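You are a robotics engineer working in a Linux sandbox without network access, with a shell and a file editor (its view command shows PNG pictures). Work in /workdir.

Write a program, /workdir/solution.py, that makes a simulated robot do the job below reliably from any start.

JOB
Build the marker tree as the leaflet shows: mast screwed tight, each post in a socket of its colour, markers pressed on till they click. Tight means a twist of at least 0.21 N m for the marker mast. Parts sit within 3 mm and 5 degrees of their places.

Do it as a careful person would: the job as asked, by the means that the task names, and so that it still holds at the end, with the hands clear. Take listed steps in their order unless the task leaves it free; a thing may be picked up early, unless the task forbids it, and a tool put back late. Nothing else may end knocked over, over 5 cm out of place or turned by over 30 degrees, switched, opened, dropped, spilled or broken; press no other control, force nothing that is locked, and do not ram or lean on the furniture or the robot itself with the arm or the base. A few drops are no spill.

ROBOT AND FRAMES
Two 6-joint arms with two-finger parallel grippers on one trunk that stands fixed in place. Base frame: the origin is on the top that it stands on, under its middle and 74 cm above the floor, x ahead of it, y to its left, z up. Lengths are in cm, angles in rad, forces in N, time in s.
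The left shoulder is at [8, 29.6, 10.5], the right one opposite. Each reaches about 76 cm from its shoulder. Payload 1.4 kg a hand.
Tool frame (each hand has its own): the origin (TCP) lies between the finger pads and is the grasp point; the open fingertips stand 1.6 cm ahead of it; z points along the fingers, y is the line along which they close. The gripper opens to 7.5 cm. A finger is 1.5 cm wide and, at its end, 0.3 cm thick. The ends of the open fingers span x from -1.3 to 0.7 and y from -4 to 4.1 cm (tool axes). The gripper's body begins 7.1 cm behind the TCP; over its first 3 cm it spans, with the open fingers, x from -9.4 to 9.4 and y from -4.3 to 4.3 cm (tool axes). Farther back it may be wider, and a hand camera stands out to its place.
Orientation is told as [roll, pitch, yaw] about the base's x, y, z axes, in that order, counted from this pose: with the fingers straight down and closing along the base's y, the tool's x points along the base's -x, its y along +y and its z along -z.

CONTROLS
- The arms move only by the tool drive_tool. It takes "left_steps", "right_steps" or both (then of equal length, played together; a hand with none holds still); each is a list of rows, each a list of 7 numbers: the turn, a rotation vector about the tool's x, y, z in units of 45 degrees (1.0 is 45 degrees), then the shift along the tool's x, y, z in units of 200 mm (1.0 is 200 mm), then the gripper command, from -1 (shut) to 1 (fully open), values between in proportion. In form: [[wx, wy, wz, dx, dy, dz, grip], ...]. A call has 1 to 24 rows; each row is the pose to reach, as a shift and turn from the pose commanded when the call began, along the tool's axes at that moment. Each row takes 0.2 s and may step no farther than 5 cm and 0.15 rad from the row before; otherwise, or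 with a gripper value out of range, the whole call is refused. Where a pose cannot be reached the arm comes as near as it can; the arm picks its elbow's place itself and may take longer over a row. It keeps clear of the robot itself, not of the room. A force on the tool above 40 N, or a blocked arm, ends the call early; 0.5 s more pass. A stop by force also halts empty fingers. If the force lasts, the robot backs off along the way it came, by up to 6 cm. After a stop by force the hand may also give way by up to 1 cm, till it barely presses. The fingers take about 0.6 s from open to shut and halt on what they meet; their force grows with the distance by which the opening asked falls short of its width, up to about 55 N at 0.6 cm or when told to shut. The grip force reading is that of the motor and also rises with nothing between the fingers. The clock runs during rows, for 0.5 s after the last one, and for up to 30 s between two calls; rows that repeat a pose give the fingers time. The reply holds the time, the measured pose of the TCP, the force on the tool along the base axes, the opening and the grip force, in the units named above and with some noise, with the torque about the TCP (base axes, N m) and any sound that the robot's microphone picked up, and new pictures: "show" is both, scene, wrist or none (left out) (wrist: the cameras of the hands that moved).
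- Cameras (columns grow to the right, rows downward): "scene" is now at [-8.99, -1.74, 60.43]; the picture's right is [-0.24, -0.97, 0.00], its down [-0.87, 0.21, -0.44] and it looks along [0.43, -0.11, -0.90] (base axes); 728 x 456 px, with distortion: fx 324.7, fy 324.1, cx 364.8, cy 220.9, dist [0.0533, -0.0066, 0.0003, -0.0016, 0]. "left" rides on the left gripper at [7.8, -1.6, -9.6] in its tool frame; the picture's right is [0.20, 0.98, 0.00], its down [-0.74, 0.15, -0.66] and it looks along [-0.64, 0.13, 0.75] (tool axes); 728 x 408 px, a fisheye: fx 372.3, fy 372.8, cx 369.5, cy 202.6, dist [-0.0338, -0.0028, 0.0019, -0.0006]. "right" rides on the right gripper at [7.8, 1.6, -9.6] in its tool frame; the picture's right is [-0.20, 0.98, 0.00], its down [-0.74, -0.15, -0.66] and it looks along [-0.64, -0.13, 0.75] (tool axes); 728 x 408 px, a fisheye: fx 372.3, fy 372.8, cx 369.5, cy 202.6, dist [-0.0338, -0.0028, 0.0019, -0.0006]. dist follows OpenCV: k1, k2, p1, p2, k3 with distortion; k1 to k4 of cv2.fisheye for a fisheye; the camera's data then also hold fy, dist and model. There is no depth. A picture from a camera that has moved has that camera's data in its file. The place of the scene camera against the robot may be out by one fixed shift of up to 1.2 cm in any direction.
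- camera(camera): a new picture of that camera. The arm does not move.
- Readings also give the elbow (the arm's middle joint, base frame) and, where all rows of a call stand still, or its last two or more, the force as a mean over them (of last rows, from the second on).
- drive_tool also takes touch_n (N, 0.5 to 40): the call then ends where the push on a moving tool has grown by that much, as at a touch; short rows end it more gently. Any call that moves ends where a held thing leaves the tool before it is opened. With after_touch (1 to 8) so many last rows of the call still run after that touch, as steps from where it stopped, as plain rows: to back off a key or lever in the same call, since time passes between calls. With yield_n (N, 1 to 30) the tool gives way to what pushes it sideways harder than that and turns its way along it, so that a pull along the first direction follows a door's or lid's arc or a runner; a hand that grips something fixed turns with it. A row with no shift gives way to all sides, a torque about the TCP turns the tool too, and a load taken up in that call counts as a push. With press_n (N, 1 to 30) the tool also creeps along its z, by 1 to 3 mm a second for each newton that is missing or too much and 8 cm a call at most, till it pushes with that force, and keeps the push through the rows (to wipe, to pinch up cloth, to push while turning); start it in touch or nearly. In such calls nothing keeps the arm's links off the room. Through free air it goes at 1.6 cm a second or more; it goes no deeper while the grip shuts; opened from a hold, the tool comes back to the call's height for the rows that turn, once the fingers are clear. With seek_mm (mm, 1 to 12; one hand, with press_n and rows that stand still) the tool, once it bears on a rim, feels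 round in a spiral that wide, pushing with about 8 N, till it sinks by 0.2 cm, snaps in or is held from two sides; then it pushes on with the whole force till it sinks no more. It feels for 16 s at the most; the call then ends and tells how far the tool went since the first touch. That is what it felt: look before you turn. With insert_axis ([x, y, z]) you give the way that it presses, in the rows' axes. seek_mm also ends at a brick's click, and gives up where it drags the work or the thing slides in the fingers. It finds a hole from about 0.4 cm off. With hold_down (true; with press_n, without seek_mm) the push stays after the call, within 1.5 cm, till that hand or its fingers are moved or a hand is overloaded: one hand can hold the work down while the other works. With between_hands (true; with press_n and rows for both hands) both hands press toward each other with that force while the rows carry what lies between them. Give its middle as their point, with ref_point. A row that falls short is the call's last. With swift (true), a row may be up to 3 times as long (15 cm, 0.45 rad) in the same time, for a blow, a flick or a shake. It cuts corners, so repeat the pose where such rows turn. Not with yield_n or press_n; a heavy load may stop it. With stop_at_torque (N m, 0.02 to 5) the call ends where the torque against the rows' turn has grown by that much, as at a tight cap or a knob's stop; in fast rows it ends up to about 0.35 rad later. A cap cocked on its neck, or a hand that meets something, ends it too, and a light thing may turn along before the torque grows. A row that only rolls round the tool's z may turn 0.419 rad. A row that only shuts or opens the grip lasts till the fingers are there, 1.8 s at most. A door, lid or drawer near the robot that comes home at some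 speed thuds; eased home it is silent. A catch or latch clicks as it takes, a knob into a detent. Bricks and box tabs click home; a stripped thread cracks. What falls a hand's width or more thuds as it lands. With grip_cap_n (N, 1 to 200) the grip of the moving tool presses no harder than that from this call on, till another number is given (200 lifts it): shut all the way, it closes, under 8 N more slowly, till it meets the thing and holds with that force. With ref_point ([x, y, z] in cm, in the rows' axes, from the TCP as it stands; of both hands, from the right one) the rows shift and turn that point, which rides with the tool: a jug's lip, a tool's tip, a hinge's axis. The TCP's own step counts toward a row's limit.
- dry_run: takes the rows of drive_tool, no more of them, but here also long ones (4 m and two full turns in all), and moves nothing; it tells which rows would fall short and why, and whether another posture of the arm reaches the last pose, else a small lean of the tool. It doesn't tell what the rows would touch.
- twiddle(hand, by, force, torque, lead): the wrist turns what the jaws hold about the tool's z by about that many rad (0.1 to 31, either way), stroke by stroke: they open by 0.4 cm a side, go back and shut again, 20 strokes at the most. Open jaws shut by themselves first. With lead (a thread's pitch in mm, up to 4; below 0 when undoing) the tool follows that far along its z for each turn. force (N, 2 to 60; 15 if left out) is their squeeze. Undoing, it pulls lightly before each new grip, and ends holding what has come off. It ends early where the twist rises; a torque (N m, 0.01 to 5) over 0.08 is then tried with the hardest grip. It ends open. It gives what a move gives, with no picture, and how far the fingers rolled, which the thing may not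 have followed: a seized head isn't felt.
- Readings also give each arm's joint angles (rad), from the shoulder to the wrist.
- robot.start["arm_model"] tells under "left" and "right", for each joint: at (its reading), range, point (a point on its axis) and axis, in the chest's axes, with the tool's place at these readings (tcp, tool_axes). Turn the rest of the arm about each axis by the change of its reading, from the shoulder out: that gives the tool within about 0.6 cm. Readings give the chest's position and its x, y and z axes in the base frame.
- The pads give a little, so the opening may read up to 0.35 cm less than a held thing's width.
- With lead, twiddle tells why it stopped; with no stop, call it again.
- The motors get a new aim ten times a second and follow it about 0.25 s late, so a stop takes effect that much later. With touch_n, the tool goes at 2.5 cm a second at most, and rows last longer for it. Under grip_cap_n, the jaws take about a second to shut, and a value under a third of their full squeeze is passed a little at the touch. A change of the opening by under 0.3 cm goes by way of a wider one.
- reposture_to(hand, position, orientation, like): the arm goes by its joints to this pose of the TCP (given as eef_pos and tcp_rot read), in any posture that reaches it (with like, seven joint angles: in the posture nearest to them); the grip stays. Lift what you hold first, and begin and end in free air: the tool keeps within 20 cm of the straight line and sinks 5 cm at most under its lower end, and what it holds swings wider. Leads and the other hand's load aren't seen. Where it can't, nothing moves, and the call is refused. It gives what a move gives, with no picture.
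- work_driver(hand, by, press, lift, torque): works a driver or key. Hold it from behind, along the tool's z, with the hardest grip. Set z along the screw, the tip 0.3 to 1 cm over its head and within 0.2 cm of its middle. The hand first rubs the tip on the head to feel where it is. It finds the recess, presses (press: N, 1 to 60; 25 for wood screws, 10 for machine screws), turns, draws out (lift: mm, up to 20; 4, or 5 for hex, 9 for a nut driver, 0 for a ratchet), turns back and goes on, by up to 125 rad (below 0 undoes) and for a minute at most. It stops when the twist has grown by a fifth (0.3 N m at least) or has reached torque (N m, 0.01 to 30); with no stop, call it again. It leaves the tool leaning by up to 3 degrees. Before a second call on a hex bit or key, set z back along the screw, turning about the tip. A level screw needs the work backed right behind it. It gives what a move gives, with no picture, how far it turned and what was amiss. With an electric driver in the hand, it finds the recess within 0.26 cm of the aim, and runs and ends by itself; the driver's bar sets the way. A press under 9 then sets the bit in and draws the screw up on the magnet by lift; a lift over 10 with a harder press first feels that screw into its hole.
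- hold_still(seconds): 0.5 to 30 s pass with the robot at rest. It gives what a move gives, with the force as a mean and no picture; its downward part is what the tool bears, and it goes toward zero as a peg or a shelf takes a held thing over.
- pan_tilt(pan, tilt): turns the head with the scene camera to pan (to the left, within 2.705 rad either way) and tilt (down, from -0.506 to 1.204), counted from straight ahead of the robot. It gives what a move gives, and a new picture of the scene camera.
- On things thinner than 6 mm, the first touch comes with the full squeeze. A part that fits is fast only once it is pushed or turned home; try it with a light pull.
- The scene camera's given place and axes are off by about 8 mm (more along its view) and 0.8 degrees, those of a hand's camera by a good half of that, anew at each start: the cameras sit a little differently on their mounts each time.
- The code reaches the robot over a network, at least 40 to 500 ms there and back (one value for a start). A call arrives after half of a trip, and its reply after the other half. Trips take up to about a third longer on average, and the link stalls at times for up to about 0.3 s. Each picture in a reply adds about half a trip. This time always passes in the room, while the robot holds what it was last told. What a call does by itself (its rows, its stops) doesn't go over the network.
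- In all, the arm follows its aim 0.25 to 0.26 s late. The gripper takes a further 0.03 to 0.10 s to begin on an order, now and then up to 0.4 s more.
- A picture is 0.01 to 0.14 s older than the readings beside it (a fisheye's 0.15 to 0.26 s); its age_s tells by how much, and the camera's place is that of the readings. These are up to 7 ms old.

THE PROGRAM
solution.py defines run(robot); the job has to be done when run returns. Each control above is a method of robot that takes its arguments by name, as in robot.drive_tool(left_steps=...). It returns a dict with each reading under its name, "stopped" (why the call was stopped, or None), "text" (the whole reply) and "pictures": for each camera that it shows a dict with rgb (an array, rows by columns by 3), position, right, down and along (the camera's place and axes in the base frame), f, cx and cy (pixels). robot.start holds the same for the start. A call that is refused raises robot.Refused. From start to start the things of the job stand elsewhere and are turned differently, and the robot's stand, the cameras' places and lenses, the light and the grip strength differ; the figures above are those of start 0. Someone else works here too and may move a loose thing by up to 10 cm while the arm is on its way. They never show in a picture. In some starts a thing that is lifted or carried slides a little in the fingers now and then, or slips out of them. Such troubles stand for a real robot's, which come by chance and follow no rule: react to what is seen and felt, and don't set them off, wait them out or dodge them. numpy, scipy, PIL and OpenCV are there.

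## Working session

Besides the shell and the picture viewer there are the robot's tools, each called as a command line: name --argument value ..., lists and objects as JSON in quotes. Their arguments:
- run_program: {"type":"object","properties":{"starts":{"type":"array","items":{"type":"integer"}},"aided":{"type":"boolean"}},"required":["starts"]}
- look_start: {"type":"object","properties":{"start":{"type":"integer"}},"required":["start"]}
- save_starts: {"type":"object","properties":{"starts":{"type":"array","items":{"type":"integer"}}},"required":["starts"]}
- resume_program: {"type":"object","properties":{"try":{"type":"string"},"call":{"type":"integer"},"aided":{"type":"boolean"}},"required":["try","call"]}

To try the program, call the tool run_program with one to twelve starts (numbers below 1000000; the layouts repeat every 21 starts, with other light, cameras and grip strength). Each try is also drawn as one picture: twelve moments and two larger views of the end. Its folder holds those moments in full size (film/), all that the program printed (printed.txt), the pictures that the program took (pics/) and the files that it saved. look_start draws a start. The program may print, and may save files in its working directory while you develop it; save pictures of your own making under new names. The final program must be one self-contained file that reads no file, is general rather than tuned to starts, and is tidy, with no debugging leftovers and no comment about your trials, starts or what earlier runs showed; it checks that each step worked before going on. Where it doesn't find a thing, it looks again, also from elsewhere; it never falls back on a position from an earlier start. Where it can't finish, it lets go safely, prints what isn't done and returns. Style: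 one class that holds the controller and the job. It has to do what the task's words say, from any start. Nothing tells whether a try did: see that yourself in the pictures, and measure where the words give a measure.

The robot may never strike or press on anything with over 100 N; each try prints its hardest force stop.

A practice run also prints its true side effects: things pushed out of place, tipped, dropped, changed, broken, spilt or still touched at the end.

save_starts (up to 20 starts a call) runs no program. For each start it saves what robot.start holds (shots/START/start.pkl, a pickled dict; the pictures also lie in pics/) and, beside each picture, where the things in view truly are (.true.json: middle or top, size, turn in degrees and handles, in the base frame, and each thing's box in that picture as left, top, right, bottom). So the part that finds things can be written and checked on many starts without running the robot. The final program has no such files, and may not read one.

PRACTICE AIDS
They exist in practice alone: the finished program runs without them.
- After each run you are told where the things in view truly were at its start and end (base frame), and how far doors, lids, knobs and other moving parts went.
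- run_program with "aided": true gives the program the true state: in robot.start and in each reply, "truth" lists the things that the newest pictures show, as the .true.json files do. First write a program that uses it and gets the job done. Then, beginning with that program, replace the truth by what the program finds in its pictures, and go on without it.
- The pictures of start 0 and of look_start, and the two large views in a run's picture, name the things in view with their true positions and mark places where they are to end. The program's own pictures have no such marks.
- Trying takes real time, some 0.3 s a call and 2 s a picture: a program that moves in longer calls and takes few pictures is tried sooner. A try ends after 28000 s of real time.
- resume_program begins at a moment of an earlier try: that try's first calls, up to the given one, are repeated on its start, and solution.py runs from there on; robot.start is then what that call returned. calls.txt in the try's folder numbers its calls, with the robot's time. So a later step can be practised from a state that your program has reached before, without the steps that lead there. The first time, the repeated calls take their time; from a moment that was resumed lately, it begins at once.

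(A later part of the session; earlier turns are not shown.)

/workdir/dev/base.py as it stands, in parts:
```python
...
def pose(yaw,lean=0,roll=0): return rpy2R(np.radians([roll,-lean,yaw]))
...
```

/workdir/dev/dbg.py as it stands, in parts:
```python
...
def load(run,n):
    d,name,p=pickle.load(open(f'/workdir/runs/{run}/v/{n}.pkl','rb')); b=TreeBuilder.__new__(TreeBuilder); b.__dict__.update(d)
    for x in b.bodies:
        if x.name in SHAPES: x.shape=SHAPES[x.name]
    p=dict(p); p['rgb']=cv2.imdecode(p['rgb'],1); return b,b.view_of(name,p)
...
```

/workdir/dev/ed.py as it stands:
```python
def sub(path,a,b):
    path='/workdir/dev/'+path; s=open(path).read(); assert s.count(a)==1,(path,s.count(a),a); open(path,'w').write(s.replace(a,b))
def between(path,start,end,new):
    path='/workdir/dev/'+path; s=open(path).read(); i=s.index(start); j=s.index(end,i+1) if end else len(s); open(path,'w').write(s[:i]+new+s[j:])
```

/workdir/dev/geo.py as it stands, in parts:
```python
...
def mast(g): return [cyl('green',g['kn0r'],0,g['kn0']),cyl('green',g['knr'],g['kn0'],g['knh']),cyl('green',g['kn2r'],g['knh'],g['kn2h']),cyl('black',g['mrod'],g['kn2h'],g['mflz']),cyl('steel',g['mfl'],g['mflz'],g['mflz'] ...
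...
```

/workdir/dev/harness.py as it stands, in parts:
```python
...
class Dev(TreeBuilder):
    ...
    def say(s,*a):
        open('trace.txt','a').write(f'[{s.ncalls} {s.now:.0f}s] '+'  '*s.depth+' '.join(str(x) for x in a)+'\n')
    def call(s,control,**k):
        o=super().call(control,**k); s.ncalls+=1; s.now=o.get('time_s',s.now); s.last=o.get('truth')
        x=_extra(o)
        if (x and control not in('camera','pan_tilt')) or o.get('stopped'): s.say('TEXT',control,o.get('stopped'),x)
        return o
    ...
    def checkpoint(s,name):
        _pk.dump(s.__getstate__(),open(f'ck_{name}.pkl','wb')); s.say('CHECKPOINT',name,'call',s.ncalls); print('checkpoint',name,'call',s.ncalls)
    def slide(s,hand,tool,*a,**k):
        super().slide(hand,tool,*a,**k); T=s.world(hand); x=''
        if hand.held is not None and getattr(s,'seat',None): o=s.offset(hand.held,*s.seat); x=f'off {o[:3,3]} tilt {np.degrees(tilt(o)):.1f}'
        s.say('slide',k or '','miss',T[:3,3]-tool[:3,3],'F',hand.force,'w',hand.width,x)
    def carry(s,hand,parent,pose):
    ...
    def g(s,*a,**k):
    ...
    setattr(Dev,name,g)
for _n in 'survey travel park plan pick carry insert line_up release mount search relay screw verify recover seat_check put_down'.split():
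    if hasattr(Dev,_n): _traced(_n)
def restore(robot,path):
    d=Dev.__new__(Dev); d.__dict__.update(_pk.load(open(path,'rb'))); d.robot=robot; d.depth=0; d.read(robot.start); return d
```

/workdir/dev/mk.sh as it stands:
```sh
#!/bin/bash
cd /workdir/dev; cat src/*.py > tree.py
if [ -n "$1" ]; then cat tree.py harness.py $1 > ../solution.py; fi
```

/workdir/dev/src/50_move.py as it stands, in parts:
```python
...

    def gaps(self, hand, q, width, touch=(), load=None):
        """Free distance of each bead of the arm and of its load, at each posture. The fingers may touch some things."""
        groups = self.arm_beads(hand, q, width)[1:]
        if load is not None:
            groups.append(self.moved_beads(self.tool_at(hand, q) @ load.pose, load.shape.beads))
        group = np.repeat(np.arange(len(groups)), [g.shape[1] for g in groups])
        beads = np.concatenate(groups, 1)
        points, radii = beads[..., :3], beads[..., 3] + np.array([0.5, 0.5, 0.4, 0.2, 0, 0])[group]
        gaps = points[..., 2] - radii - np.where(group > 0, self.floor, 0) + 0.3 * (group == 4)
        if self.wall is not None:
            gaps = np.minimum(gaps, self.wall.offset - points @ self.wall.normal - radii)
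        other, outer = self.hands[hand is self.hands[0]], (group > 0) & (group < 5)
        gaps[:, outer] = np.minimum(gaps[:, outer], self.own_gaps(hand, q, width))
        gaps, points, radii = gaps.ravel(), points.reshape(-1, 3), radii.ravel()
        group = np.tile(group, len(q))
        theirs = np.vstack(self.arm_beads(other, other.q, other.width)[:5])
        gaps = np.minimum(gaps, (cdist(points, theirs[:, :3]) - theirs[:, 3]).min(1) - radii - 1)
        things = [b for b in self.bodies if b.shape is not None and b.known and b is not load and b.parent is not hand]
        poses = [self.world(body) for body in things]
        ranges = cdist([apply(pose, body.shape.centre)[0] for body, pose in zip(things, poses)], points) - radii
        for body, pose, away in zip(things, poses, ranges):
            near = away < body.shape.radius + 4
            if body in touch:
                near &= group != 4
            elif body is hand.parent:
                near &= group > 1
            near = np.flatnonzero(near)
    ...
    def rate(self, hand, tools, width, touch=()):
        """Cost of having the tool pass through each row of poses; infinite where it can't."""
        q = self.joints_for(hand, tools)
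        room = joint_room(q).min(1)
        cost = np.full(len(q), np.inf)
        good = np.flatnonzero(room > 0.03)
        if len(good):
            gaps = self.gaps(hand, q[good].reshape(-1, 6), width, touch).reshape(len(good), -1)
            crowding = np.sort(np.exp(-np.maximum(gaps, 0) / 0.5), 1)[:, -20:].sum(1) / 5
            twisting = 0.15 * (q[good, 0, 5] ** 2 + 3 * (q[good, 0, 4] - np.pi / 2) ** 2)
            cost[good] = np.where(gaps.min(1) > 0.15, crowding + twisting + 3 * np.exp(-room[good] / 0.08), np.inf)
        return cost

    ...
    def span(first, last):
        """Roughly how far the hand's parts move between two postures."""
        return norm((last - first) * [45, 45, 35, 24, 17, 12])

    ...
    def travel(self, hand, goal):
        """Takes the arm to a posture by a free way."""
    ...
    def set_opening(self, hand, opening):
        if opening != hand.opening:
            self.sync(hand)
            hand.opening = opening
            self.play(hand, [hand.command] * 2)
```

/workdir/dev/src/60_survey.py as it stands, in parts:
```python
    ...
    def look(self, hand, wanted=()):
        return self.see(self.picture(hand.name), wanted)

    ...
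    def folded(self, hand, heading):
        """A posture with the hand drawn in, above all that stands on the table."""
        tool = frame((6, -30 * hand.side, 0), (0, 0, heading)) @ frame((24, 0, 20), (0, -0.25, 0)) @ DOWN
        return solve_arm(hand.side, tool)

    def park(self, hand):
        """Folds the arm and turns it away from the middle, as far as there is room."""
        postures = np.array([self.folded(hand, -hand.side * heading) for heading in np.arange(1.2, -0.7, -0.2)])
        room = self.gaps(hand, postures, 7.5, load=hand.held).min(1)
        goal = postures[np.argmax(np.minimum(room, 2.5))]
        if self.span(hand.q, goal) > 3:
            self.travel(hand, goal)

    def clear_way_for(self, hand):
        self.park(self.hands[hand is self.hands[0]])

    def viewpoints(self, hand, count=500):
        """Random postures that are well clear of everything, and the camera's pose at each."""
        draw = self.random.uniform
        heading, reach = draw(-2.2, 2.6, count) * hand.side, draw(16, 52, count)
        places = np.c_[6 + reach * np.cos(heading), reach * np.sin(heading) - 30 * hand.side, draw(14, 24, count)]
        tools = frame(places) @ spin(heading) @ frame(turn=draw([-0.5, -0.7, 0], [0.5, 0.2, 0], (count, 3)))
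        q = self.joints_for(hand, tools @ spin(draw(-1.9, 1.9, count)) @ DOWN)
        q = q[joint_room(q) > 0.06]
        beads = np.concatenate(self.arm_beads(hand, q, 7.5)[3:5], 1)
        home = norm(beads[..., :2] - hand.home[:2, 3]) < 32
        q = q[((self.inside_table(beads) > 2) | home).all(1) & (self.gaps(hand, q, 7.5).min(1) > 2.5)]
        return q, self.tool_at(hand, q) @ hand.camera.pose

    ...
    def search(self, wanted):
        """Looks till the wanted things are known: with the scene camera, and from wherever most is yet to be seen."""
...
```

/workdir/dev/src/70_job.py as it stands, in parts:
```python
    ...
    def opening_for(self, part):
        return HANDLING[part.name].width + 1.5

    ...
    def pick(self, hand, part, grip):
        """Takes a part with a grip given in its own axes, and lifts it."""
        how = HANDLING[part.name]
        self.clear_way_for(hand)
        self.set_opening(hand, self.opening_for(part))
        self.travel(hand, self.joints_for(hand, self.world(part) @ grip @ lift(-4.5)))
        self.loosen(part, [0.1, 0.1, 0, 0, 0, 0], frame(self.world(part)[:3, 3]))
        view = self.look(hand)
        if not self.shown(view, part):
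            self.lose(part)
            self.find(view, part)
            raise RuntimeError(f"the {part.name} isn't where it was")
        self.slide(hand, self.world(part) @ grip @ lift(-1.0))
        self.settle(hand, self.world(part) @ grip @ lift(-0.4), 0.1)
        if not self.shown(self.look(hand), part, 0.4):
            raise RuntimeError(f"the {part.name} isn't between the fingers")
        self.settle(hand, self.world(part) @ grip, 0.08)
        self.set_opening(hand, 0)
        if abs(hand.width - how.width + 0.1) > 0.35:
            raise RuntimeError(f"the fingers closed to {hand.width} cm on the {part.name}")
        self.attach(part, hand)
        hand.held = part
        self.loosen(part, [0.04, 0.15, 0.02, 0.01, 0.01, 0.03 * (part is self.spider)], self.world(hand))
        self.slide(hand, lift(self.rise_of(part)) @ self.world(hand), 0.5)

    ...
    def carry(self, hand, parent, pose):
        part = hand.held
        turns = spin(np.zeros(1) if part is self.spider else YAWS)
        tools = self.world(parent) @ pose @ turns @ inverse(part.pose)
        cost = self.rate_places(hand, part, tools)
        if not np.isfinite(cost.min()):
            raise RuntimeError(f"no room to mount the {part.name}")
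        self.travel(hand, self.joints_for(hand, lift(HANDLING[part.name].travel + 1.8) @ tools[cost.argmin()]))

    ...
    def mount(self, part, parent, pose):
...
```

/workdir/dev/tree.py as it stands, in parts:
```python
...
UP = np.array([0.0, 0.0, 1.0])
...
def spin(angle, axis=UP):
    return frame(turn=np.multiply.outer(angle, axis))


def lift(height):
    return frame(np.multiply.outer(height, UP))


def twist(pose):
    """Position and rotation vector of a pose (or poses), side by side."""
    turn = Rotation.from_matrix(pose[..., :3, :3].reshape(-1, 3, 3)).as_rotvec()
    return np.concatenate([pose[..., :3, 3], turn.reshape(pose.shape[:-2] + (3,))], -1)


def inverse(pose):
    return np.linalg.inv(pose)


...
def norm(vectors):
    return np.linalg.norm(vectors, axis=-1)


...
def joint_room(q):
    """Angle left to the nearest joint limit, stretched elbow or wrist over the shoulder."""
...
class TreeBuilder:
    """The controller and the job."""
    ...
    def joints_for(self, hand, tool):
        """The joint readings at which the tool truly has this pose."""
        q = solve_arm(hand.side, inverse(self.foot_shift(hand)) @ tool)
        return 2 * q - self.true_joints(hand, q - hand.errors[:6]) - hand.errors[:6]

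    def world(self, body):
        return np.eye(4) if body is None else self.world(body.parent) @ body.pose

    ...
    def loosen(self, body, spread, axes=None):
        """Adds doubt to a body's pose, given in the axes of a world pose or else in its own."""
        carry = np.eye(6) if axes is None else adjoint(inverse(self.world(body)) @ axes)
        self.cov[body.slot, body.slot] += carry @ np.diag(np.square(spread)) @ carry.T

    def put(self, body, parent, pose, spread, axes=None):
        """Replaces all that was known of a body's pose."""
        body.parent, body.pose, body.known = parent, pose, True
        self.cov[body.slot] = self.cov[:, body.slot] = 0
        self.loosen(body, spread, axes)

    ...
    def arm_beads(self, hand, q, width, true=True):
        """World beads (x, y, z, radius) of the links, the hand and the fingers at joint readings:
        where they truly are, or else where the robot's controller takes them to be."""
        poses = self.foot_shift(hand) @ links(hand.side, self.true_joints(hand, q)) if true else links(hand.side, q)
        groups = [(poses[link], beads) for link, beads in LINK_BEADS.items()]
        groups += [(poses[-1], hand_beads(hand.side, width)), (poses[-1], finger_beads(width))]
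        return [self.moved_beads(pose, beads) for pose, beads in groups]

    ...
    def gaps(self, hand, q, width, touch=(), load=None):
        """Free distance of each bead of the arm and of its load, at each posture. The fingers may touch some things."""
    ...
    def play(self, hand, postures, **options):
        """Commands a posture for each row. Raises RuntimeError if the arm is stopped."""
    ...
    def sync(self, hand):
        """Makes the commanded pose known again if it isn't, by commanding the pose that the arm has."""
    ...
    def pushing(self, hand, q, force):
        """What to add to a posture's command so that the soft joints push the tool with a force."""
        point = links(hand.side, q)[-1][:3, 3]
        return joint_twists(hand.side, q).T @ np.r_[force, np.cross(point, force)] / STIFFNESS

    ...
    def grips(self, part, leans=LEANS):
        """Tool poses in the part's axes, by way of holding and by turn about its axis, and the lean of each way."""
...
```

```bash
cd /workdir/runs; tail -n +8 011_start1/trace.txt | cut -c1-420
```

```text
[58 157s]     found coll [8.74 5.43 0.  ] 0.87 tilt 0
[58 157s]     RAISE the collar isn't where it was
[58 157s] mount coll base [0.   0.   3.52]
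[58 157s]   plan coll [26.34 -7.45  3.51] ..
[58 157s]     -> (2.22,left,[ 0.46 -0.    1.79]) cpu 0.3
[58 157s]   pick left coll [ 0.46 -0.    1.79]
[58 157s]     park righ
[58 157s]     travel left [ 1.27 -0.35  2.38  0.7   1.17 -0.89]
[60 163s]     pic 21 left fing:82 base:40 rack:95 spid:90 coll:93 rp19:77 bp20:68 yp21:52 rp22:60 bp23:70 yp24:66 sm25:87 sm27:91 sm29:99 sm30:99
[61 166s]     slide  miss [-0.04 -0.13  0.23] F [-0.3  0.2  0.5] w 4.52 
[62 170s]     slide {'shake': 0.008} miss [-0.02  0.   -0.03] F [ 0.4 -1.1  1.2] w 4.52 
[63 170s]     pic 22 left fing:89 base:52 rack:87 spid:90 coll:69 rp19:53 bp20:72 yp21:76 rp22:73 bp23:75 yp24:73 sm25:83 sm30:99
[64 175s]     slide {'shake': 0.008} miss [-0.06  0.11 -0.08] F [ 1.1  1.1 -3.2] w 4.52 
[65 179s]     slide {'shake': 0.008} miss [-0.03 -0.02  0.  ] F [ 0.4 -0.5 -1.4] w 4.52 
[67 183s]     slide  miss [-0.02 -0.02 -0.15] F [ 0.   0.2 -0.7] w 2.84 
[67 183s]   carry left base [0.   0.   3.52]
[67 183s]     travel left [1.11 0.26 1.69 0.59 1.62 0.02]
[68 188s]   insert left base [0.   0.   3.52]
[69 188s]     pic 23 left fing:93 base:68 rack:94 spid:93 mast:90 coll:77 rp19:88 bp20:92 yp21:80 rp22:88 bp23:57 yp24:40 sm25:81 sm26:91 sm29:99 sm30:94
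[69 188s]       held [0.41 0.02 1.84] [-0.5   0.   -0.87] off [-0.35 -0.05  3.49] tilt 0.3 sd [0.06 0.03 0.04]
[69 188s]     line_up left base [0.   0.   3.52] 1.92
[70 193s]       slide {'shake': 0.008} miss [-0.05 -0.03 -0.19] F [-0.3 -0.4 -1.2] w 2.84 off [-0.05 -0.02  1.73] tilt 0.2
[71 197s]       slide {'shake': 0.008} miss [ 0.06  0.05 -0.04] F [ 0.3  0.3 -0.2] w 2.84 off [0.05 0.06 1.88] tilt 0.2
[72 201s]       slide {'shake': 0.008} miss [ 0.05  0.01 -0.04] F [-0.5  0.4 -0.9] w 2.84 off [0.05 0.   1.88] tilt 0.2
[73 204s]       slide {'shake': 0.008} miss [ 0.05 -0.01  0.02] F [-0.5 -1.  -1. ] w 2.84 off [ 0.05 -0.01  1.94] tilt 0.2
[74 208s]       slide {'shake': 0.008} miss [-0.07 -0.03  0.  ] F [-0.4 -0.7  0.4] w 2.84 off [-0.07 -0.04  1.92] tilt 0.1
[75 208s]       pic 24 left fing:94 base:57 rack:85 spid:93 mast:90 coll:81 rp19:87 bp20:90 yp21:84 rp22:71 bp23:53 yp24:41 sm25:82 sm26:90 sm30:94
[75 208s]         held [0.4  0.01 1.85] [-0.5   0.   -0.87] off [-0.08 -0.07  1.91] tilt 0.2 sd [0.06 0.02 0.03]
[76 213s]       slide {'shake': 0.008} miss [-0.18 -0.03  0.08] F [-0.3  0.3  1.1] w 2.84 off [-0.18 -0.03  2.  ] tilt 0.0
[77 217s]       slide {'shake': 0.008} miss [-0.07  0.06 -0.09] F [ 0.5 -0.2  1. ] w 2.84 off [-0.07  0.07  1.83] tilt 0.2
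[78 220s]       slide {'shake': 0.008} miss [ 0.14  0.12 -0.05] F [-0.6  2.  -1.5] w 2.84 off [0.14 0.12 1.87] tilt 0.1
[79 224s]       slide {'shake': 0.008} miss [0.06 0.09 0.03] F [ 0.5 -0.2  0.1] w 2.84 off [0.07 0.1  1.95] tilt 0.0
[80 228s]       slide {'shake': 0.008} miss [-0.04 -0.02 -0.02] F [ 0.3  0.2 -0.7] w 2.84 off [-0.03 -0.02  1.9 ] tilt 0.1
[81 228s]       pic 25 left fing:95 base:55 rack:86 spid:94 mast:91 coll:83 rp19:90 bp20:88 yp21:81 rp22:69 bp23:51 yp24:44 sm25:85 sm26:90 sm30:99
[81 228s]         held [0.39 0.01 1.85] [-0.5  -0.   -0.87] off [-0.07 -0.06  1.9 ] tilt 0.1 sd [0.06 0.02 0.03]
[82 233s]       slide {'shake': 0.008} miss [-0.07 -0.05  0.14] F [-0.5  0.8 -0.5] w 2.84 off [-0.07 -0.05  2.06] tilt 0.1
[83 236s]       slide {'shake': 0.008} miss [-0.1  -0.16  0.07] F [ 0.2 -0.8  0.7] w 2.84 off [-0.11 -0.17  1.99] tilt 0.3
[84 240s]       slide {'shake': 0.008} miss [ 0.16 -0.1  -0.05] F [ 0.9 -0.7  0.3] w 2.84 off [ 0.16 -0.1   1.87] tilt 0.2
[85 244s]       slide {'shake': 0.008} miss [ 0.06  0.17 -0.02] F [0.3 0.3 0.1] w 2.84 off [0.06 0.18 1.9 ] tilt 0.2
[86 248s]       slide {'shake': 0.008} miss [0.03 0.02 0.04] F [ 1.1 -0.2  0.9] w 2.84 off [0.03 0.02 1.96] tilt 0.0
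[87 248s]       pic 26 left fing:93 base:65 rack:88 spid:94 mast:89 coll:81 rp19:86 bp20:91 yp21:81 rp22:71 bp23:54 yp24:37 sm25:85 sm26:99 sm30:99
[87 248s]         held [0.38 0.01 1.86] [-0.5  -0.   -0.87] off [0.03 0.01 1.96] tilt 0.1 sd [0.05 0.02 0.03]
[88 252s]     slide  miss [-0.02 -0.04  0.35] F [0.6 0.1 1. ] w 2.84 off [-0.01 -0.05  1.57] tilt 0.3
[89 255s]     slide  miss [-0.01 -0.01  0.29] F [ 1.3 -0.4  1. ] w 2.84 off [-0.   -0.01  0.29] tilt 0.2
[90 256s]     slide {'push': 1.32} miss [-0.03  0.04  0.02] F [0.2 0.8 0.3] w 2.84 off [-0.03  0.05  0.02] tilt 0.1
[91 258s]     slide {'push': 2.64} miss [-0.06  0.06  0.01] F [ 0.4 -1.8  2.8] w 2.84 off [-0.06  0.06  0.01] tilt 0.1
[92 260s]     slide {'push': 4} miss [-0.12  0.04 -0.02] F [ 0.6 -0.8  3.7] w 2.84 off [-0.13  0.05 -0.03] tilt 0.3
[93 261s]     slide  miss [-0.01 -0.06  0.1 ] F [ 1.2 -0.6 -0.2] w 2.84 off [-0.13 -0.    0.07] tilt 0.4
[93 261s]   -> left cpu 5.5
[93 261s] release left base [0.   0.   3.52] (0.05,0.05,0.10,0.01)
[95 265s]   slide  miss [ 0.09 -0.09 -0.33] F [-0.1 -1.1 -0.7] w 4.55 
[96 265s] pic 27 left fing:90 base:46 rack:94 spid:92 mast:83 coll:97 yp21:86 rp22:99 bp23:94 yp24:78 sm25:91 sm27:84 sm28:95 sm29:99 sm30:94
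[96 265s] collar [-0.03 -0.02  3.58  0.    0.    0.  ]
[96 265s] CHECKPOINT collar call 96
[96 265s] mount mast base [0.   0.   4.39]
[96 265s]   plan mast [26.34 -7.45  4.38] [0.]
[96 265s]     -> (inf,None,None) cpu 0.0
[96 265s]   RAISE no way to take the mast to its seat
[96 265s] mount mast base [0.   0.   4.39]
[96 265s]   plan mast [26.34 -7.45  4.38] [0.]
[96 265s]     -> (inf,None,None) cpu 0.0
[96 265s]   RAISE no way to take the mast to its seat
[96 265s] mount mast base [0.   0.   4.39]
[96 265s]   plan mast [26.34 -7.45  4.38] [0.]
[96 265s]     -> (inf,None,None) cpu 0.0
[96 265s]   RAISE no way to take the mast to its seat
[96 265s] mount mast base [0.   0.   4.39]
[96 265s]   plan mast [26.34 -7.45  4.38] [0.]
[96 265s]     -> (inf,None,None) cpu 0.0
[96 265s]   RAISE no way to take the mast to its seat
[96 265s] Traceback (most recent call last):
  File "solution.py", line 1558, in run
    seat=lift(4.39); h=tries(d,d.mast,d.base,seat); d.look(h); d.checkpoint('mast')
                       ~~~~~^^^^^^^^^^^^^^^^^^^^^^
  File "solution.py", line 1553, in tries
    raise RuntimeError('gave up')
RuntimeError: gave up
```

```bash
cd /workdir/dev; cat >> dbg.py <<'EOF'
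def ck(run,name):
    b=TreeBuilder.__new__(TreeBuilder); b.__dict__.update(pickle.load(open(f'/workdir/runs/{run}/ck_{name}.pkl','rb'))); return b
EOF
cat > t8.py <<'EOF'
from dbg import *
b=ck('011_start1','collar'); p=b.mast; g,l=b.grips(p,np.zeros(1)); print(b.floor,b.world(p)[:3,3])
for h in b.hands:
    print(h.name,h.errors[:10],h.q)
    T=b.world(p)@g[0]
    for name,t in (('at',T),('hover',T@lift(-4.5)),('seat',b.world(b.base)@lift(4.39)@g[0]),('seat+3',b.world(b.base)@lift(7.39)@g[0])):
        q=b.joints_for(h,t); r=joint_room(q); print(name,r.round(2))
        if (r>0).any(): print('   gaps',b.gaps(h,q[r>0],2.2,[p]).min(1).round(1))
EOF
OMP_NUM_THREADS=1 python t8.py
```

```text
0 [ 36.052 -10.228  -0.007]
left [-0.011  0.01   0.005  0.063 -0.026  0.036  0.007 -0.001  0.012  0.005] [1.115 0.214 1.802 0.531 1.609 0.012]
at [-1.   -1.   -1.   -1.   -1.   -1.   -1.   -1.   -1.   -1.   -0.03  0.08 -0.16 -0.44 -0.72 -1.01 -0.87 -0.59 -0.31 -0.03  0.01 -1.   -1.   -1.  ]
   gaps [1.2 1.2]
hover [-1.   -1.   -1.   -1.   -1.   -1.   -1.   -1.   -1.   -1.   -1.   -1.   -0.16 -0.44 -0.72 -1.01 -0.87 -0.59 -0.31 -1.   -1.   -1.   -1.   -1.  ]
seat [ 0.06  0.11  0.14  0.17  0.04 -0.24 -0.53 -0.81 -1.06 -0.77 -0.49 -0.2   0.07  0.16  0.13  0.09  0.04  0.   -0.04 -0.07 -0.08 -0.06 -0.02  0.02]
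   gaps [4.2 4.2 4.2 4.2 4.2 4.2 4.2 4.2 4.2 4.2 4.2 4.2]
seat+3 [-0.11 -0.05 -0.    0.04  0.04 -0.24 -0.52 -0.81 -1.06 -0.77 -0.49 -0.2   0.06  0.02 -0.02 -0.08 -0.15 -1.   -1.   -1.   -1.   -1.   -1.   -0.21]
   gaps [7.2 7.2 7.2 7.2]
right [ 0.012  0.003  0.013 -0.032  0.038 -0.028  0.01   0.     0.013  0.012] [-1.201 -0.141  1.637  1.393  1.571  0.   ]
at [-0.2   0.08  0.35  0.35  0.33  0.31  0.3   0.29  0.28  0.28  0.28  0.29  0.3   0.32  0.34  0.35  0.33  0.06 -0.22 -0.51 -0.8  -1.07 -0.78 -0.49]
   gaps [ 1.2  1.2 -0.4 -2.6 -4.9 -4.7 -4.2 -2.7 -0.6  0.1 -0.4 -0.9 -1.4 -1.6 -2.6 -3.4 -3.7]
hover [-0.2   0.08  0.19  0.18  0.16  0.14  0.12  0.11  0.1   0.1   0.1   0.11  0.13  0.14  0.16  0.18  0.19  0.06 -0.22 -0.51 -0.8  -1.07 -0.78 -0.48]
   gaps [ 0.5  1.2  0.8 -0.4 -2.  -2.2 -2.1 -1.3  0.3 -0.3 -0.7 -0.8 -1.7 -2.7 -4.1 -3.8 -4.5]
seat [ 0.22  0.21  0.21  0.21  0.21  0.21  0.22  0.23  0.23  0.24  0.25  0.12 -0.16 -0.45 -0.74 -1.05 -0.82 -0.52 -0.23  0.05  0.25  0.24  0.23  0.23]
   gaps [-4.6 -4.7 -5.5 -6.  -5.6 -5.3 -5.8 -6.8 -7.6 -7.2 -6.2 -5.8 -4.2 -4.9 -5.5 -4.4 -4.5]
seat+3 [ 0.1   0.09  0.09  0.09  0.09  0.09  0.1   0.11  0.11  0.12  0.13  0.12 -0.16 -0.45 -0.75 -1.05 -0.81 -0.52 -0.23  0.06  0.13  0.12  0.12  0.11]
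   gaps [-3.5 -4.1 -4.6 -4.8 -4.9 -5.5 -5.5 -6.5 -7.4 -6.9 -6.1 -6.8 -3.7 -4.8 -5.3 -4.1 -3.8]
```

```bash
cd /workdir/dev; python - <<'EOF'
from ed import *
sub('src/50_move.py','''    def gaps(self, hand, q, width, touch=(), load=None):
        """Free distance of each bead of the arm and of its load, at each posture. The fingers may touch some things."""
''','''    def other(self, hand):
        return self.hands[hand is self.hands[0]]

    def gaps(self, hand, q, width, touch=(), load=None, alone=False):
        """Free distance of each bead of the arm and of its load, at each posture. The fingers may touch
        some things. An arm that is alone counts on the other one being folded away."""
''')
sub('src/50_move.py','other, outer = self.hands[hand is self.hands[0]], (','other, outer = self.other(hand), (')
sub('src/50_move.py','''        theirs = np.vstack(self.arm_beads(other, other.q, other.width)[:5])
''','''        theirs = self.arm_beads(other, self.folded(other, 0) if alone else other.q, other.width)
        theirs = np.vstack(theirs[:2] if alone else theirs[:5])
''')
sub('src/50_move.py','''        things = [b for b in self.bodies if b.shape is not None and b.known and b is not load and b.parent is not hand]
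''','''        things = [b for b in self.bodies if b.shape is not None and b.known and b.parent not in self.hands]
''')
sub('src/50_move.py','width, touch).reshape','width, touch, alone=True).reshape')
between('src/60_survey.py','    def park(self','    def viewpoints','''    def park(self, hand, shunned=None):
        """Folds the arm and turns it away from the middle and from some beads, as far as there is room."""
        postures = np.array([self.folded(hand, -hand.side * heading) for heading in np.arange(1.2, -1.5, -0.2)])
        merit = np.minimum(self.gaps(hand, postures, 7.5, load=hand.held, alone=True).min(1), 2.5) * 10
        if shunned is not None:
            beads = np.concatenate(self.arm_beads(hand, postures, 7.5)[2:5], 1)
            apart = norm(beads[:, :, None, :3] - shunned[:, :3]) - beads[..., 3:] - shunned[:, 3]
            merit += np.minimum(apart.min((1, 2)), 6)
        goal = postures[np.argmax(merit)]
        if self.span(hand.q, goal) > 3:
            self.travel(hand, goal)

    def go(self, hand, goal):
        """Takes one arm to a posture, with the other one out of its way."""
        self.park(self.other(hand), np.vstack(self.arm_beads(hand, goal, hand.width)))
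        self.travel(hand, goal)

''')
sub('src/60_survey.py','self.clear_way_for(hand)','self.park(self.other(hand))')
sub('src/70_job.py','''        self.clear_way_for(hand)
        self.set_opening(hand, self.opening_for(part))
        self.travel(''','''        self.set_opening(hand, self.opening_for(part))
        self.go(''')
sub('src/70_job.py','self.travel(hand, self.joints_for(hand, lift(HAND','self.go(hand, self.joints_for(hand, lift(HAND')
sub('harness.py',"'w',hand.width,x)","'w',hand.width,x,'lag',np.round((hand.q-hand.command)*1000,1))")
sub('harness.py'," park plan"," plan")
EOF
grep -n "in self.hands\b" src/*.py | head -30
cat > x3.py <<'EOF'
def tries(d,part,parent,seat):
    for k in range(4):
        try:
            if not part.known: d.search([part])
            return d.mount(part,parent,seat)
        except RuntimeError as e:
            if any(h.held for h in d.hands): raise
    raise RuntimeError('gave up')
def run(robot):
    d=restore(robot,'/workdir/runs/011_start1/ck_collar.pkl')
    try:
        seat=lift(4.45); h=tries(d,d.mast,d.base,seat); d.look(h); d.checkpoint('mast')
        for k in range(3):
            o=d.call('twiddle',hand=h.name,by=12.6,force=30,torque=0.4,lead=1.25); d.say({k:v for k,v in o.items() if k.startswith(h.name) or k=='truth'})
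            if k==0: d.put(d.mast,d.base,lift(4.5),[.05,.05,.3,.02,.02,0]); h.held=None
            d.loosen(d.mast,[.01,.01,.3,.01,.01,0]); d.look(h); d.say('mast',twist(d.mast.pose),'tool',d.world(h)[:3,3]-d.world(d.base)[:3,3],h.q)
    except Exception: d.say(_tb.format_exc()); print(_tb.format_exc())
EOF
./mk.sh x3.py
```

```text
src/30_core.py:117:        for hand in self.hands:
src/30_core.py:169:        for hand in self.hands:
src/30_core.py:221:        for hand in self.hands:
src/40_find.py:5:        if view.camera.parent in self.hands:
src/50_move.py:36:        things = [b for b in self.bodies if b.shape is not None and b.known and b.parent not in self.hands]
src/60_survey.py:72:                for body in (self.stand, *(h.parent for h in self.hands)):
src/60_survey.py:102:        for hand in self.hands:
src/60_survey.py:108:        for hand in self.hands:
src/60_survey.py:125:            near = cdist(self.cells, [hand.home[:3, 3] for hand in self.hands]).min(1)
src/60_survey.py:129:                for hand in self.hands:
src/70_job.py:41:        for hand in self.hands:
```

```bash
cd /workdir/runs; head -2 011_start1/calls.txt | cut -c1-150; tail -2 011_start1/calls.txt | cut -c1-150
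```

```text
1 1.2 s reposture_to
2 3.7 s drive_tool
95 264.9 s drive_tool
96 265.2 s camera
```

resume_program --try "011_start1" --call 96

```text
start 1: the program ran to its end; ended at 539 s after 41 calls; force stops 0; side effects: mk mast is still touched; picture: runs/012_start1/film.png
truly, at the start (base frame, cm): marker spider middle [32.4, 13.1, 1.0], turned 9.0 degrees; clamp collar middle [17.9, 8.2, 0.5], turned -151.0 degrees; red post middle [29.0, -20.7, 3.5], turned -90.0 degrees; blue post middle [29.0, -40.3, 5.6], turned -90.0 degrees; yellow post middle [29.0, -30.5, 4.5], turned -90.0 degrees; red post middle [29.0, -35.4, 3.5], turned -90.0 degrees; blue post middle [29.0, -25.6, 5.6], turned -90.0 degrees; yellow post middle [29.0, -45.2, 4.5], turned -90.0 degrees; marker mast middle [36.5, -10.3, 5.4], turned 9.0 degrees; small marker middle [20.3, -16.5, 1.0], turned 153.0 degrees; small marker middle [36.3, -30.9, 1.0], turned -54.0 degrees; small marker middle [33.6, -26.5, 1.0], turned -51.0 degrees; small marker middle [39.5, -37.3, 1.0], turned 15.0 degrees; small marker middle [24.3, -14.1, 1.0], turned 96.0 degrees; small marker middle [16.9, -32.5, 1.0], turned -55.0 degrees; large marker middle [48.9, 22.8, 1.5], turned 44.0 degrees
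truly, at the end (base frame, cm): marker spider middle [26.8, -8.4, 3.4], turned -90.0 degrees; clamp collar middle [26.7, -7.5, 4.1], turned -83.0 degrees; red post middle [29.0, -20.7, 3.5], turned -90.0 degrees; blue post middle [29.0, -40.3, 5.6], turned -90.0 degrees; yellow post middle [29.0, -30.5, 4.5], turned -90.0 degrees; red post middle [29.0, -35.4, 3.5], turned -90.0 degrees; blue post middle [29.0, -25.6, 5.6], turned -90.0 degrees; yellow post middle [29.0, -45.2, 4.5], turned -90.0 degrees; marker mast middle [26.8, -7.5, 10.3], turned -147.0 degrees; small marker middle [20.3, -16.5, 1.0], turned 153.0 degrees; small marker middle [36.3, -30.9, 1.0], turned -54.0 degrees; small marker middle [33.6, -26.5, 1.0], turned -51.0 degrees; small marker middle [39.5, -37.3, 1.0], turned 15.0 degrees; small marker middle [24.3, -14.1, 1.0], turned 96.0 degrees; small marker middle [16.9, -32.5, 1.0], turned -55.0 degrees; large marker middle [48.9, 22.8, 1.5], turned 44.0 degrees
checkpoint mast call 131
```

```bash
cd /workdir/runs; cat 012_start1/trace.txt | cut -c1-520
```

```text
[96 265s] mount mast base [0.   0.   4.45]
[96 265s]   plan mast [26.34 -7.45  4.44] [0.]
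[96 265s]     -> (1.81,righ,[0.17 0.1  6.4 ]) cpu 0.1
[96 265s]   pick righ mast [0.17 0.1  6.4 ]
[97 267s]     travel left [-1.2  -0.14  1.64  1.39  1.57 -0.  ]
[99 277s]     travel righ [ 0.65  0.42  1.38  1.37  1.52 -1.21]
[99 277s]       RAISE no free way for the right arm
[99 277s] mount mast base [0.   0.   4.45]
[99 277s]   plan mast [26.34 -7.45  4.44] [0.]
[99 277s]     -> (1.81,righ,[0.17 0.1  6.4 ]) cpu 0.0
[99 277s]   pick righ mast [0.17 0.1  6.4 ]
[99 277s]     travel righ [ 0.65  0.42  1.38  1.37  1.52 -1.21]
[99 277s]       RAISE no free way for the right arm
[99 277s] mount mast base [0.   0.   4.45]
[99 277s]   plan mast [26.34 -7.45  4.44] [0.]
[99 277s]     -> (1.81,righ,[0.17 0.1  6.4 ]) cpu 0.0
[99 277s]   pick righ mast [0.17 0.1  6.4 ]
[99 277s]     travel righ [ 0.65  0.42  1.38  1.37  1.52 -1.21]
[102 307s]     pic 28 right fing:96 base:42 rack:99 spid:93 mast:95 coll:91 sm25:99 sm26:99
[103 310s]     slide  miss [ 0.07 -0.14  0.03] F [ 0.2 -0.3  0.8] w 2.2  lag [ 0.  -3.1  5.  -4.4  9.3  3.1]
[104 314s]     slide {'shake': 0.008} miss [ 0.02 -0.02 -0.07] F [ 0.1 -0.7 -0.1] w 2.2  lag [ 0.   3.  -0.9  0.   2.   1.8]
[105 314s]     pic 29 right fing:94 base:44 rack:99 spid:92 mast:88 coll:91 sm25:95
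[106 319s]     slide {'shake': 0.008} miss [-0.06 -0.03  0.02] F [0.4 0.7 0. ] w 2.2  lag [ 1.7 -1.8  2.3  0.4  3.3  0.3]
[108 323s]     slide  miss [-0.08 -0.05 -0.49] F [ 0.7  0.5 -1.8] w 0.65  lag [ -0.9   4.1  14.3 -11.2  -0.6  -1.2]
[108 323s]   carry righ base [0.   0.   4.45]
[108 323s]     travel righ [ 0.91  0.19  1.57  1.41  1.52 -1.15]
[109 327s]   insert righ base [0.   0.   4.45]
[110 327s]     pic 30 right fing:88 base:60 spid:93 mast:82 coll:82 lm18:92
[110 327s]       held [-0.2   0.    6.42] [ 0. -0. -1.] off [0.13 0.09 2.34] tilt 0.2 sd [0.03 0.03 0.04]
[110 327s]     line_up righ base [0.   0.   4.45] 1.05
[111 332s]       slide {'shake': 0.008} miss [-0.02 -0.01 -0.07] F [-0.4 -1.3 -1.5] w 0.65 off [-0.03 -0.03  0.98] tilt 0.2 lag [-1.2  1.6  1.1  0.2 -0.9 -1.5]
[112 335s]       slide {'shake': 0.008} miss [-0.01  0.02 -0.06] F [ 0.2 -0.6  0.2] w 0.65 off [-0.01  0.02  0.99] tilt 0.1 lag [-0.   0.2  4.  -3.4 -0.3  0. ]
[113 339s]       slide {'shake': 0.008} miss [-0.02  0.    0.01] F [-0.1 -0.5 -1. ] w 0.65 off [-0.03 -0.01  1.06] tilt 0.1 lag [ 0.6  1.   1.5  0.3  0.5 -4.6]
[114 343s]       slide {'shake': 0.008} miss [ 0.01 -0.05  0.01] F [-2.1 -1.  -1.9] w 0.65 off [ 0.01 -0.05  1.06] tilt 0.0 lag [-1.1 -0.6  3.1 -0.6 -0.1 -2.1]
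[115 346s]       slide {'shake': 0.008} miss [ 0.02 -0.07 -0.13] F [-1.3 -0.6  0. ] w 0.65 off [ 0.02 -0.09  0.92] tilt 0.2 lag [ 0.6  1.6  6.2 -3.2  0.7  0.8]
[116 346s]       pic 31 right fing:91 base:65 spid:94 mast:85 coll:95 lm18:89 sm26:99
[116 346s]         held [-0.2   0.    6.42] [ 0. -0. -1.] off [-0.03 -0.08  0.92] tilt 0.2 sd [0.03 0.02 0.04]
[117 351s]       slide {'shake': 0.008} miss [0.08 0.06 0.01] F [ 0.3 -0.6 -0.2] w 0.65 off [0.09 0.07 1.06] tilt 0.1 lag [-0.6  3.7  1.  -2.6 -1.7 -0.4]
[118 355s]       slide {'shake': 0.008} miss [-0.08 -0.06 -0.  ] F [-0.4 -0.5 -0.2] w 0.65 off [-0.09 -0.06  1.05] tilt 0.1 lag [-0.4 -0.3  6.  -1.7 -1.3 -3.4]
[119 358s]       slide {'shake': 0.008} miss [-0.01  0.11  0.02] F [-0.1 -0.1 -0.7] w 0.65 off [-0.01  0.11  1.07] tilt 0.0 lag [ 1.2  4.  -0.2 -0.5  1.3  2.7]
[120 362s]       slide {'shake': 0.008} miss [-0.1  -0.02 -0.01] F [-0.3 -0.5 -1.2] w 0.65 off [-0.1  -0.02  1.04] tilt 0.0 lag [-0.2 -0.2  5.5 -1.9 -0.7  1.4]
[121 366s]       slide {'shake': 0.008} miss [ 0.08  0.04 -0.01] F [-1.  -0.5 -0.7] w 0.65 off [0.08 0.05 1.04] tilt 0.1 lag [-0.8  2.3  2.4 -2.6 -4.  -4.4]
[122 366s]       pic 32 right fing:91 base:59 spid:94 mast:87 coll:91 lm18:94
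[122 366s]         held [-0.19  0.    6.41] [ 0. -0. -1.] off [0.06 0.04 1.04] tilt 0.1 sd [0.03 0.02 0.04]
[123 370s]       slide {'shake': 0.008} miss [ 0.03 -0.01 -0.03] F [-0.5  0.9 -0.6] w 0.65 off [ 0.02 -0.    1.02] tilt 0.1 lag [-0.7  3.6  1.8 -2.2 -2.4  1.7]
[124 370s]       pic 33 right fing:91 base:59 spid:94 mast:84 coll:99 lm18:89
[124 370s]         held [-0.19  0.    6.41] [ 0. -0. -1.] off [0.02 0.   1.02] tilt 0.1 sd [0.02 0.02 0.04]
[125 374s]     slide  miss [0.05 0.   0.28] F [-0.1  0.6  0.7] w 0.65 off [0.06 0.02 0.63] tilt 0.2 lag [-0.6  0.3 -6.5  6.  -2.4 -3.1]
[126 376s]     slide  miss [ 0.05 -0.01  0.55] F [1.8 1.4 4.1] w 0.65 off [0.06 0.02 0.55] tilt 0.2 lag [ -1.6  -1.6 -15.3  15.9  -4.8  -6.2]
[127 378s]     slide {'push': 1.32} miss [-0.02  0.05  0.55] F [2.6 4.1 7.4] w 0.65 off [0.01 0.11 0.55] tilt 0.6 lag [  1.8 -13.1 -11.   10.7   2.3  -2.2]
[128 380s]     slide {'push': 2.64} miss [-0.03  0.06  0.53] F [0.4 0.9 4.8] w 0.65 off [-0.    0.11  0.53] tilt 0.5 lag [  1.4 -15.7 -16.3  15.5   4.7  -1.6]
[129 382s]     slide {'push': 4} miss [-0.03  0.05  0.52] F [2.7 2.7 8.3] w 0.65 off [0.   0.11 0.52] tilt 0.6 lag [  0.1 -22.3 -17.6  16.5  10.7  -1.5]
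[130 383s]     slide  miss [-0.01 -0.02  0.05] F [-0.6 -1.4 -1.2] w 0.65 off [-0.01  0.09  0.57] tilt 0.6 lag [-1.3  0.6  2.4 -0.5 -1.4 -4. ]
[130 383s]   -> righ cpu 7.2
[131 383s] pic 34 right fing:91 base:57 spid:94 mast:84 coll:95 lm18:89 sm26:99
[131 383s]   held [-0.19  0.    6.41] [ 0. -0. -1.] off [0.01 0.06 0.55] tilt 0.6 sd [0.02 0.02 0.04]
[131 383s] CHECKPOINT mast call 131
[132 450s] TEXT twiddle None ['fingers rolled: 3.019', 'strokes: 5']
[132 450s] {'right_eef_pos': [27.06, -8.08, 10.43], 'right_tcp_rot': [-0.052, 0.033, -1.407], 'right_force': [-0.6, 0.6, 0.2], 'right_mean force': [-0.99, 0.46, -0.15], 'right_torque': [0.0, 0.0, 0.02], 'right_gripper_width': 7.48, 'right_grasp_force': 0.1, 'right_joint angles': [0.648, 0.061, 0.0, 1.852, 1.258, 1.517, 2.053], 'right_elbow': [8.82, -27.91, 36.72]}
[133 450s] pic 35 right fing:95 base:64 rack:75 spid:92 mast:88 coll:98 rp19:90 bp20:92 sm26:99 sm28:94 sm29:99
[133 450s] mast [-0.    0.03  5.   -0.01 -0.   -0.  ] tool [ 0.06 -0.25 10.2 ] [0.65 0.06 1.85 1.26 1.52 2.05]
[134 534s] TEXT twiddle the grip shut on nothing ['fingers rolled: 0.035', 'strokes: 2', 'stopped: the grip shut on nothing']
[134 534s] {'right_eef_pos': [26.96, -8.88, 10.28], 'right_tcp_rot': [-0.058, 0.035, -1.429], 'right_force': [0.7, 0.9, -0.1], 'right_mean force': [0.56, 0.01, 0.2], 'right_torque': [0.0, -0.02, -0.01], 'right_gripper_width': 0.01, 'right_grasp_force': 42.8, 'right_joint angles': [0.627, 0.04, 0.0, 1.88, 1.255, 1.513, 2.053], 'right_elbow': [8.63, -28.22, 36.85]}
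[135 534s] pic 36 right fing:8 base:51 rack:58 spid:95 mast:90 coll:95 sm25:94 sm26:99 sm28:99 sm29:99 sm30:92
[135 534s] mast [-0.01  0.05  5.07 -0.01 -0.   -0.  ] tool [ 0.06 -1.12 10.06] [0.63 0.04 1.88 1.26 1.51 2.05]
[136 538s] TEXT twiddle the jaws are shut, and hold nothing ['fingers rolled: 0.0', 'strokes: 0', 'stopped: the jaws are shut, and hold nothing']
[136 538s] {'right_eef_pos': [26.96, -8.89, 10.28], 'right_tcp_rot': [-0.058, 0.035, -1.429], 'right_force': [0.6, -0.7, 0.8], 'right_mean force': [0.5, 0.0, 0.16], 'right_torque': [0.01, -0.05, 0.02], 'right_gripper_width': 0.01, 'right_grasp_force': 42.6, 'right_joint angles': [0.627, 0.04, 0.0, 1.88, 1.255, 1.513, 2.053], 'right_elbow': [8.63, -28.22, 36.85]}
[137 538s] pic 37 right fing:6 base:60 rack:86 spid:95 mast:88 coll:95 sm25:94 sm26:99 sm28:99 sm29:99 sm30:92
[137 538s] mast [-0.01  0.06  5.12 -0.02 -0.   -0.  ] tool [ 0.07 -1.13 10.05] [0.62 0.04 1.88 1.26 1.51 2.05]
```

```bash
cd /workdir/dev; cat > x4.py <<'EOF'
def tr(d,name):
    return [(t['centre'],t.get('yaw')) for t in (d.last or []) if name in t['name']]
def run(robot):
    d=restore(robot,'/workdir/runs/012_start1/ck_mast.pkl'); h=d.hands[1]; m=d.mast
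    try:
        grip=inverse(m.pose); A=d.world(d.base)@lift(5.0)
        ys=np.arange(-np.pi,np.pi,0.05); q=d.joints_for(h,A@spin(ys)@grip); ok=joint_room(q)>.06
        ys=ys[ok][np.argsort(q[ok,5])]; ys=np.unwrap(ys); d.say('range',ys[0],ys[-1])
        def turn(a,b,push,step=.14,**k):
            y=np.linspace(a,b,int(abs(b-a)/step)+2)[1:]; q=d.joints_for(h,A@spin(y)@grip)
            rows=np.array([x+d.pushing(h,x,-push*UP) for x in q])
            d.sync(h)
            try: d.play(h,rows,**k); r=True
            except RuntimeError as e: r=False
            d.say('turn',f'{a:.2f} {b:.2f}','F',h.force,'T',h.torque,'w',h.width,'lag',(h.q-h.command)*1000,'z',(inverse(d.world(d.base))@d.world(h))[:3,3]); return r
        def yaw():
            return ys[np.argmin(abs(d.joints_for(h,A@spin(ys)@grip)[:,5]-h.q[5]))]
        turn(yaw(),ys[0],2)
        for k in range(16):
            r=turn(ys[0],ys[-1],3,stop_at_torque=.15)
            if k==0: d.put(m,d.base,lift(4.95),[.03,.03,.3,.01,.01,0]); h.held=None
            if not r: break
            d.set_opening(h,2.2); d.loosen(m,[.01,.01,.1,.005,.005,0]); d.look(h); d.say('mast',twist(m.pose),tr(d,'mast'))
            A=d.world(d.base)@lift(m.pose[2,3])
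            turn(ys[-1],ys[0],0); d.set_opening(h,0)
        d.loosen(m,[.01,.01,.1,.005,.005,0]); d.look(h); d.say('mast',twist(m.pose),tr(d,'mast')); d.checkpoint('snug')
        y=yaw()
        for k in range(12):
            turn(y,y-.03,1,.01); y-=.03
        d.look(h); d.say('mast',twist(m.pose),tr(d,'mast'))
    except Exception: d.say(_tb.format_exc()); print(_tb.format_exc())
EOF
./mk.sh x4.py
```

```text
(no output)
```

resume_program --try "012_start1" --call 131 --aided true

```text
start 1: the program ran to its end; ended at 557 s after 59 calls; force stops 0; side effects: mk mast is still touched; picture: runs/013_start1/film.png
truly, at the start (base frame, cm): marker spider middle [32.4, 13.1, 1.0], turned 9.0 degrees; clamp collar middle [17.9, 8.2, 0.5], turned -151.0 degrees; red post middle [29.0, -20.7, 3.5], turned -90.0 degrees; blue post middle [29.0, -40.3, 5.6], turned -90.0 degrees; yellow post middle [29.0, -30.5, 4.5], turned -90.0 degrees; red post middle [29.0, -35.4, 3.5], turned -90.0 degrees; blue post middle [29.0, -25.6, 5.6], turned -90.0 degrees; yellow post middle [29.0, -45.2, 4.5], turned -90.0 degrees; marker mast middle [36.5, -10.3, 5.4], turned 9.0 degrees; small marker middle [20.3, -16.5, 1.0], turned 153.0 degrees; small marker middle [36.3, -30.9, 1.0], turned -54.0 degrees; small marker middle [33.6, -26.5, 1.0], turned -51.0 degrees; small marker middle [39.5, -37.3, 1.0], turned 15.0 degrees; small marker middle [24.3, -14.1, 1.0], turned 96.0 degrees; small marker middle [16.9, -32.5, 1.0], turned -55.0 degrees; large marker middle [48.9, 22.8, 1.5], turned 44.0 degrees
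truly, at the end (base frame, cm): marker spider middle [26.8, -8.4, 3.4], turned -90.0 degrees; clamp collar middle [26.7, -7.5, 4.0], turned -83.0 degrees; red post middle [29.0, -20.7, 3.5], turned -90.0 degrees; blue post middle [29.0, -40.3, 5.6], turned -90.0 degrees; yellow post middle [29.0, -30.5, 4.5], turned -90.0 degrees; red post middle [29.0, -35.4, 3.5], turned -90.0 degrees; blue post middle [29.0, -25.6, 5.6], turned -90.0 degrees; yellow post middle [29.0, -45.2, 4.5], turned -90.0 degrees; marker mast middle [26.8, -7.5, 9.8], turned 44.0 degrees; small marker middle [20.3, -16.5, 1.0], turned 153.0 degrees; small marker middle [36.3, -30.9, 1.0], turned -54.0 degrees; small marker middle [33.6, -26.5, 1.0], turned -51.0 degrees; small marker middle [39.5, -37.3, 1.0], turned 15.0 degrees; small marker middle [24.3, -14.1, 1.0], turned 96.0 degrees; small marker middle [16.9, -32.5, 1.0], turned -55.0 degrees; large marker middle [48.9, 22.8, 1.5], turned 44.0 degrees
checkpoint snug call 176
```

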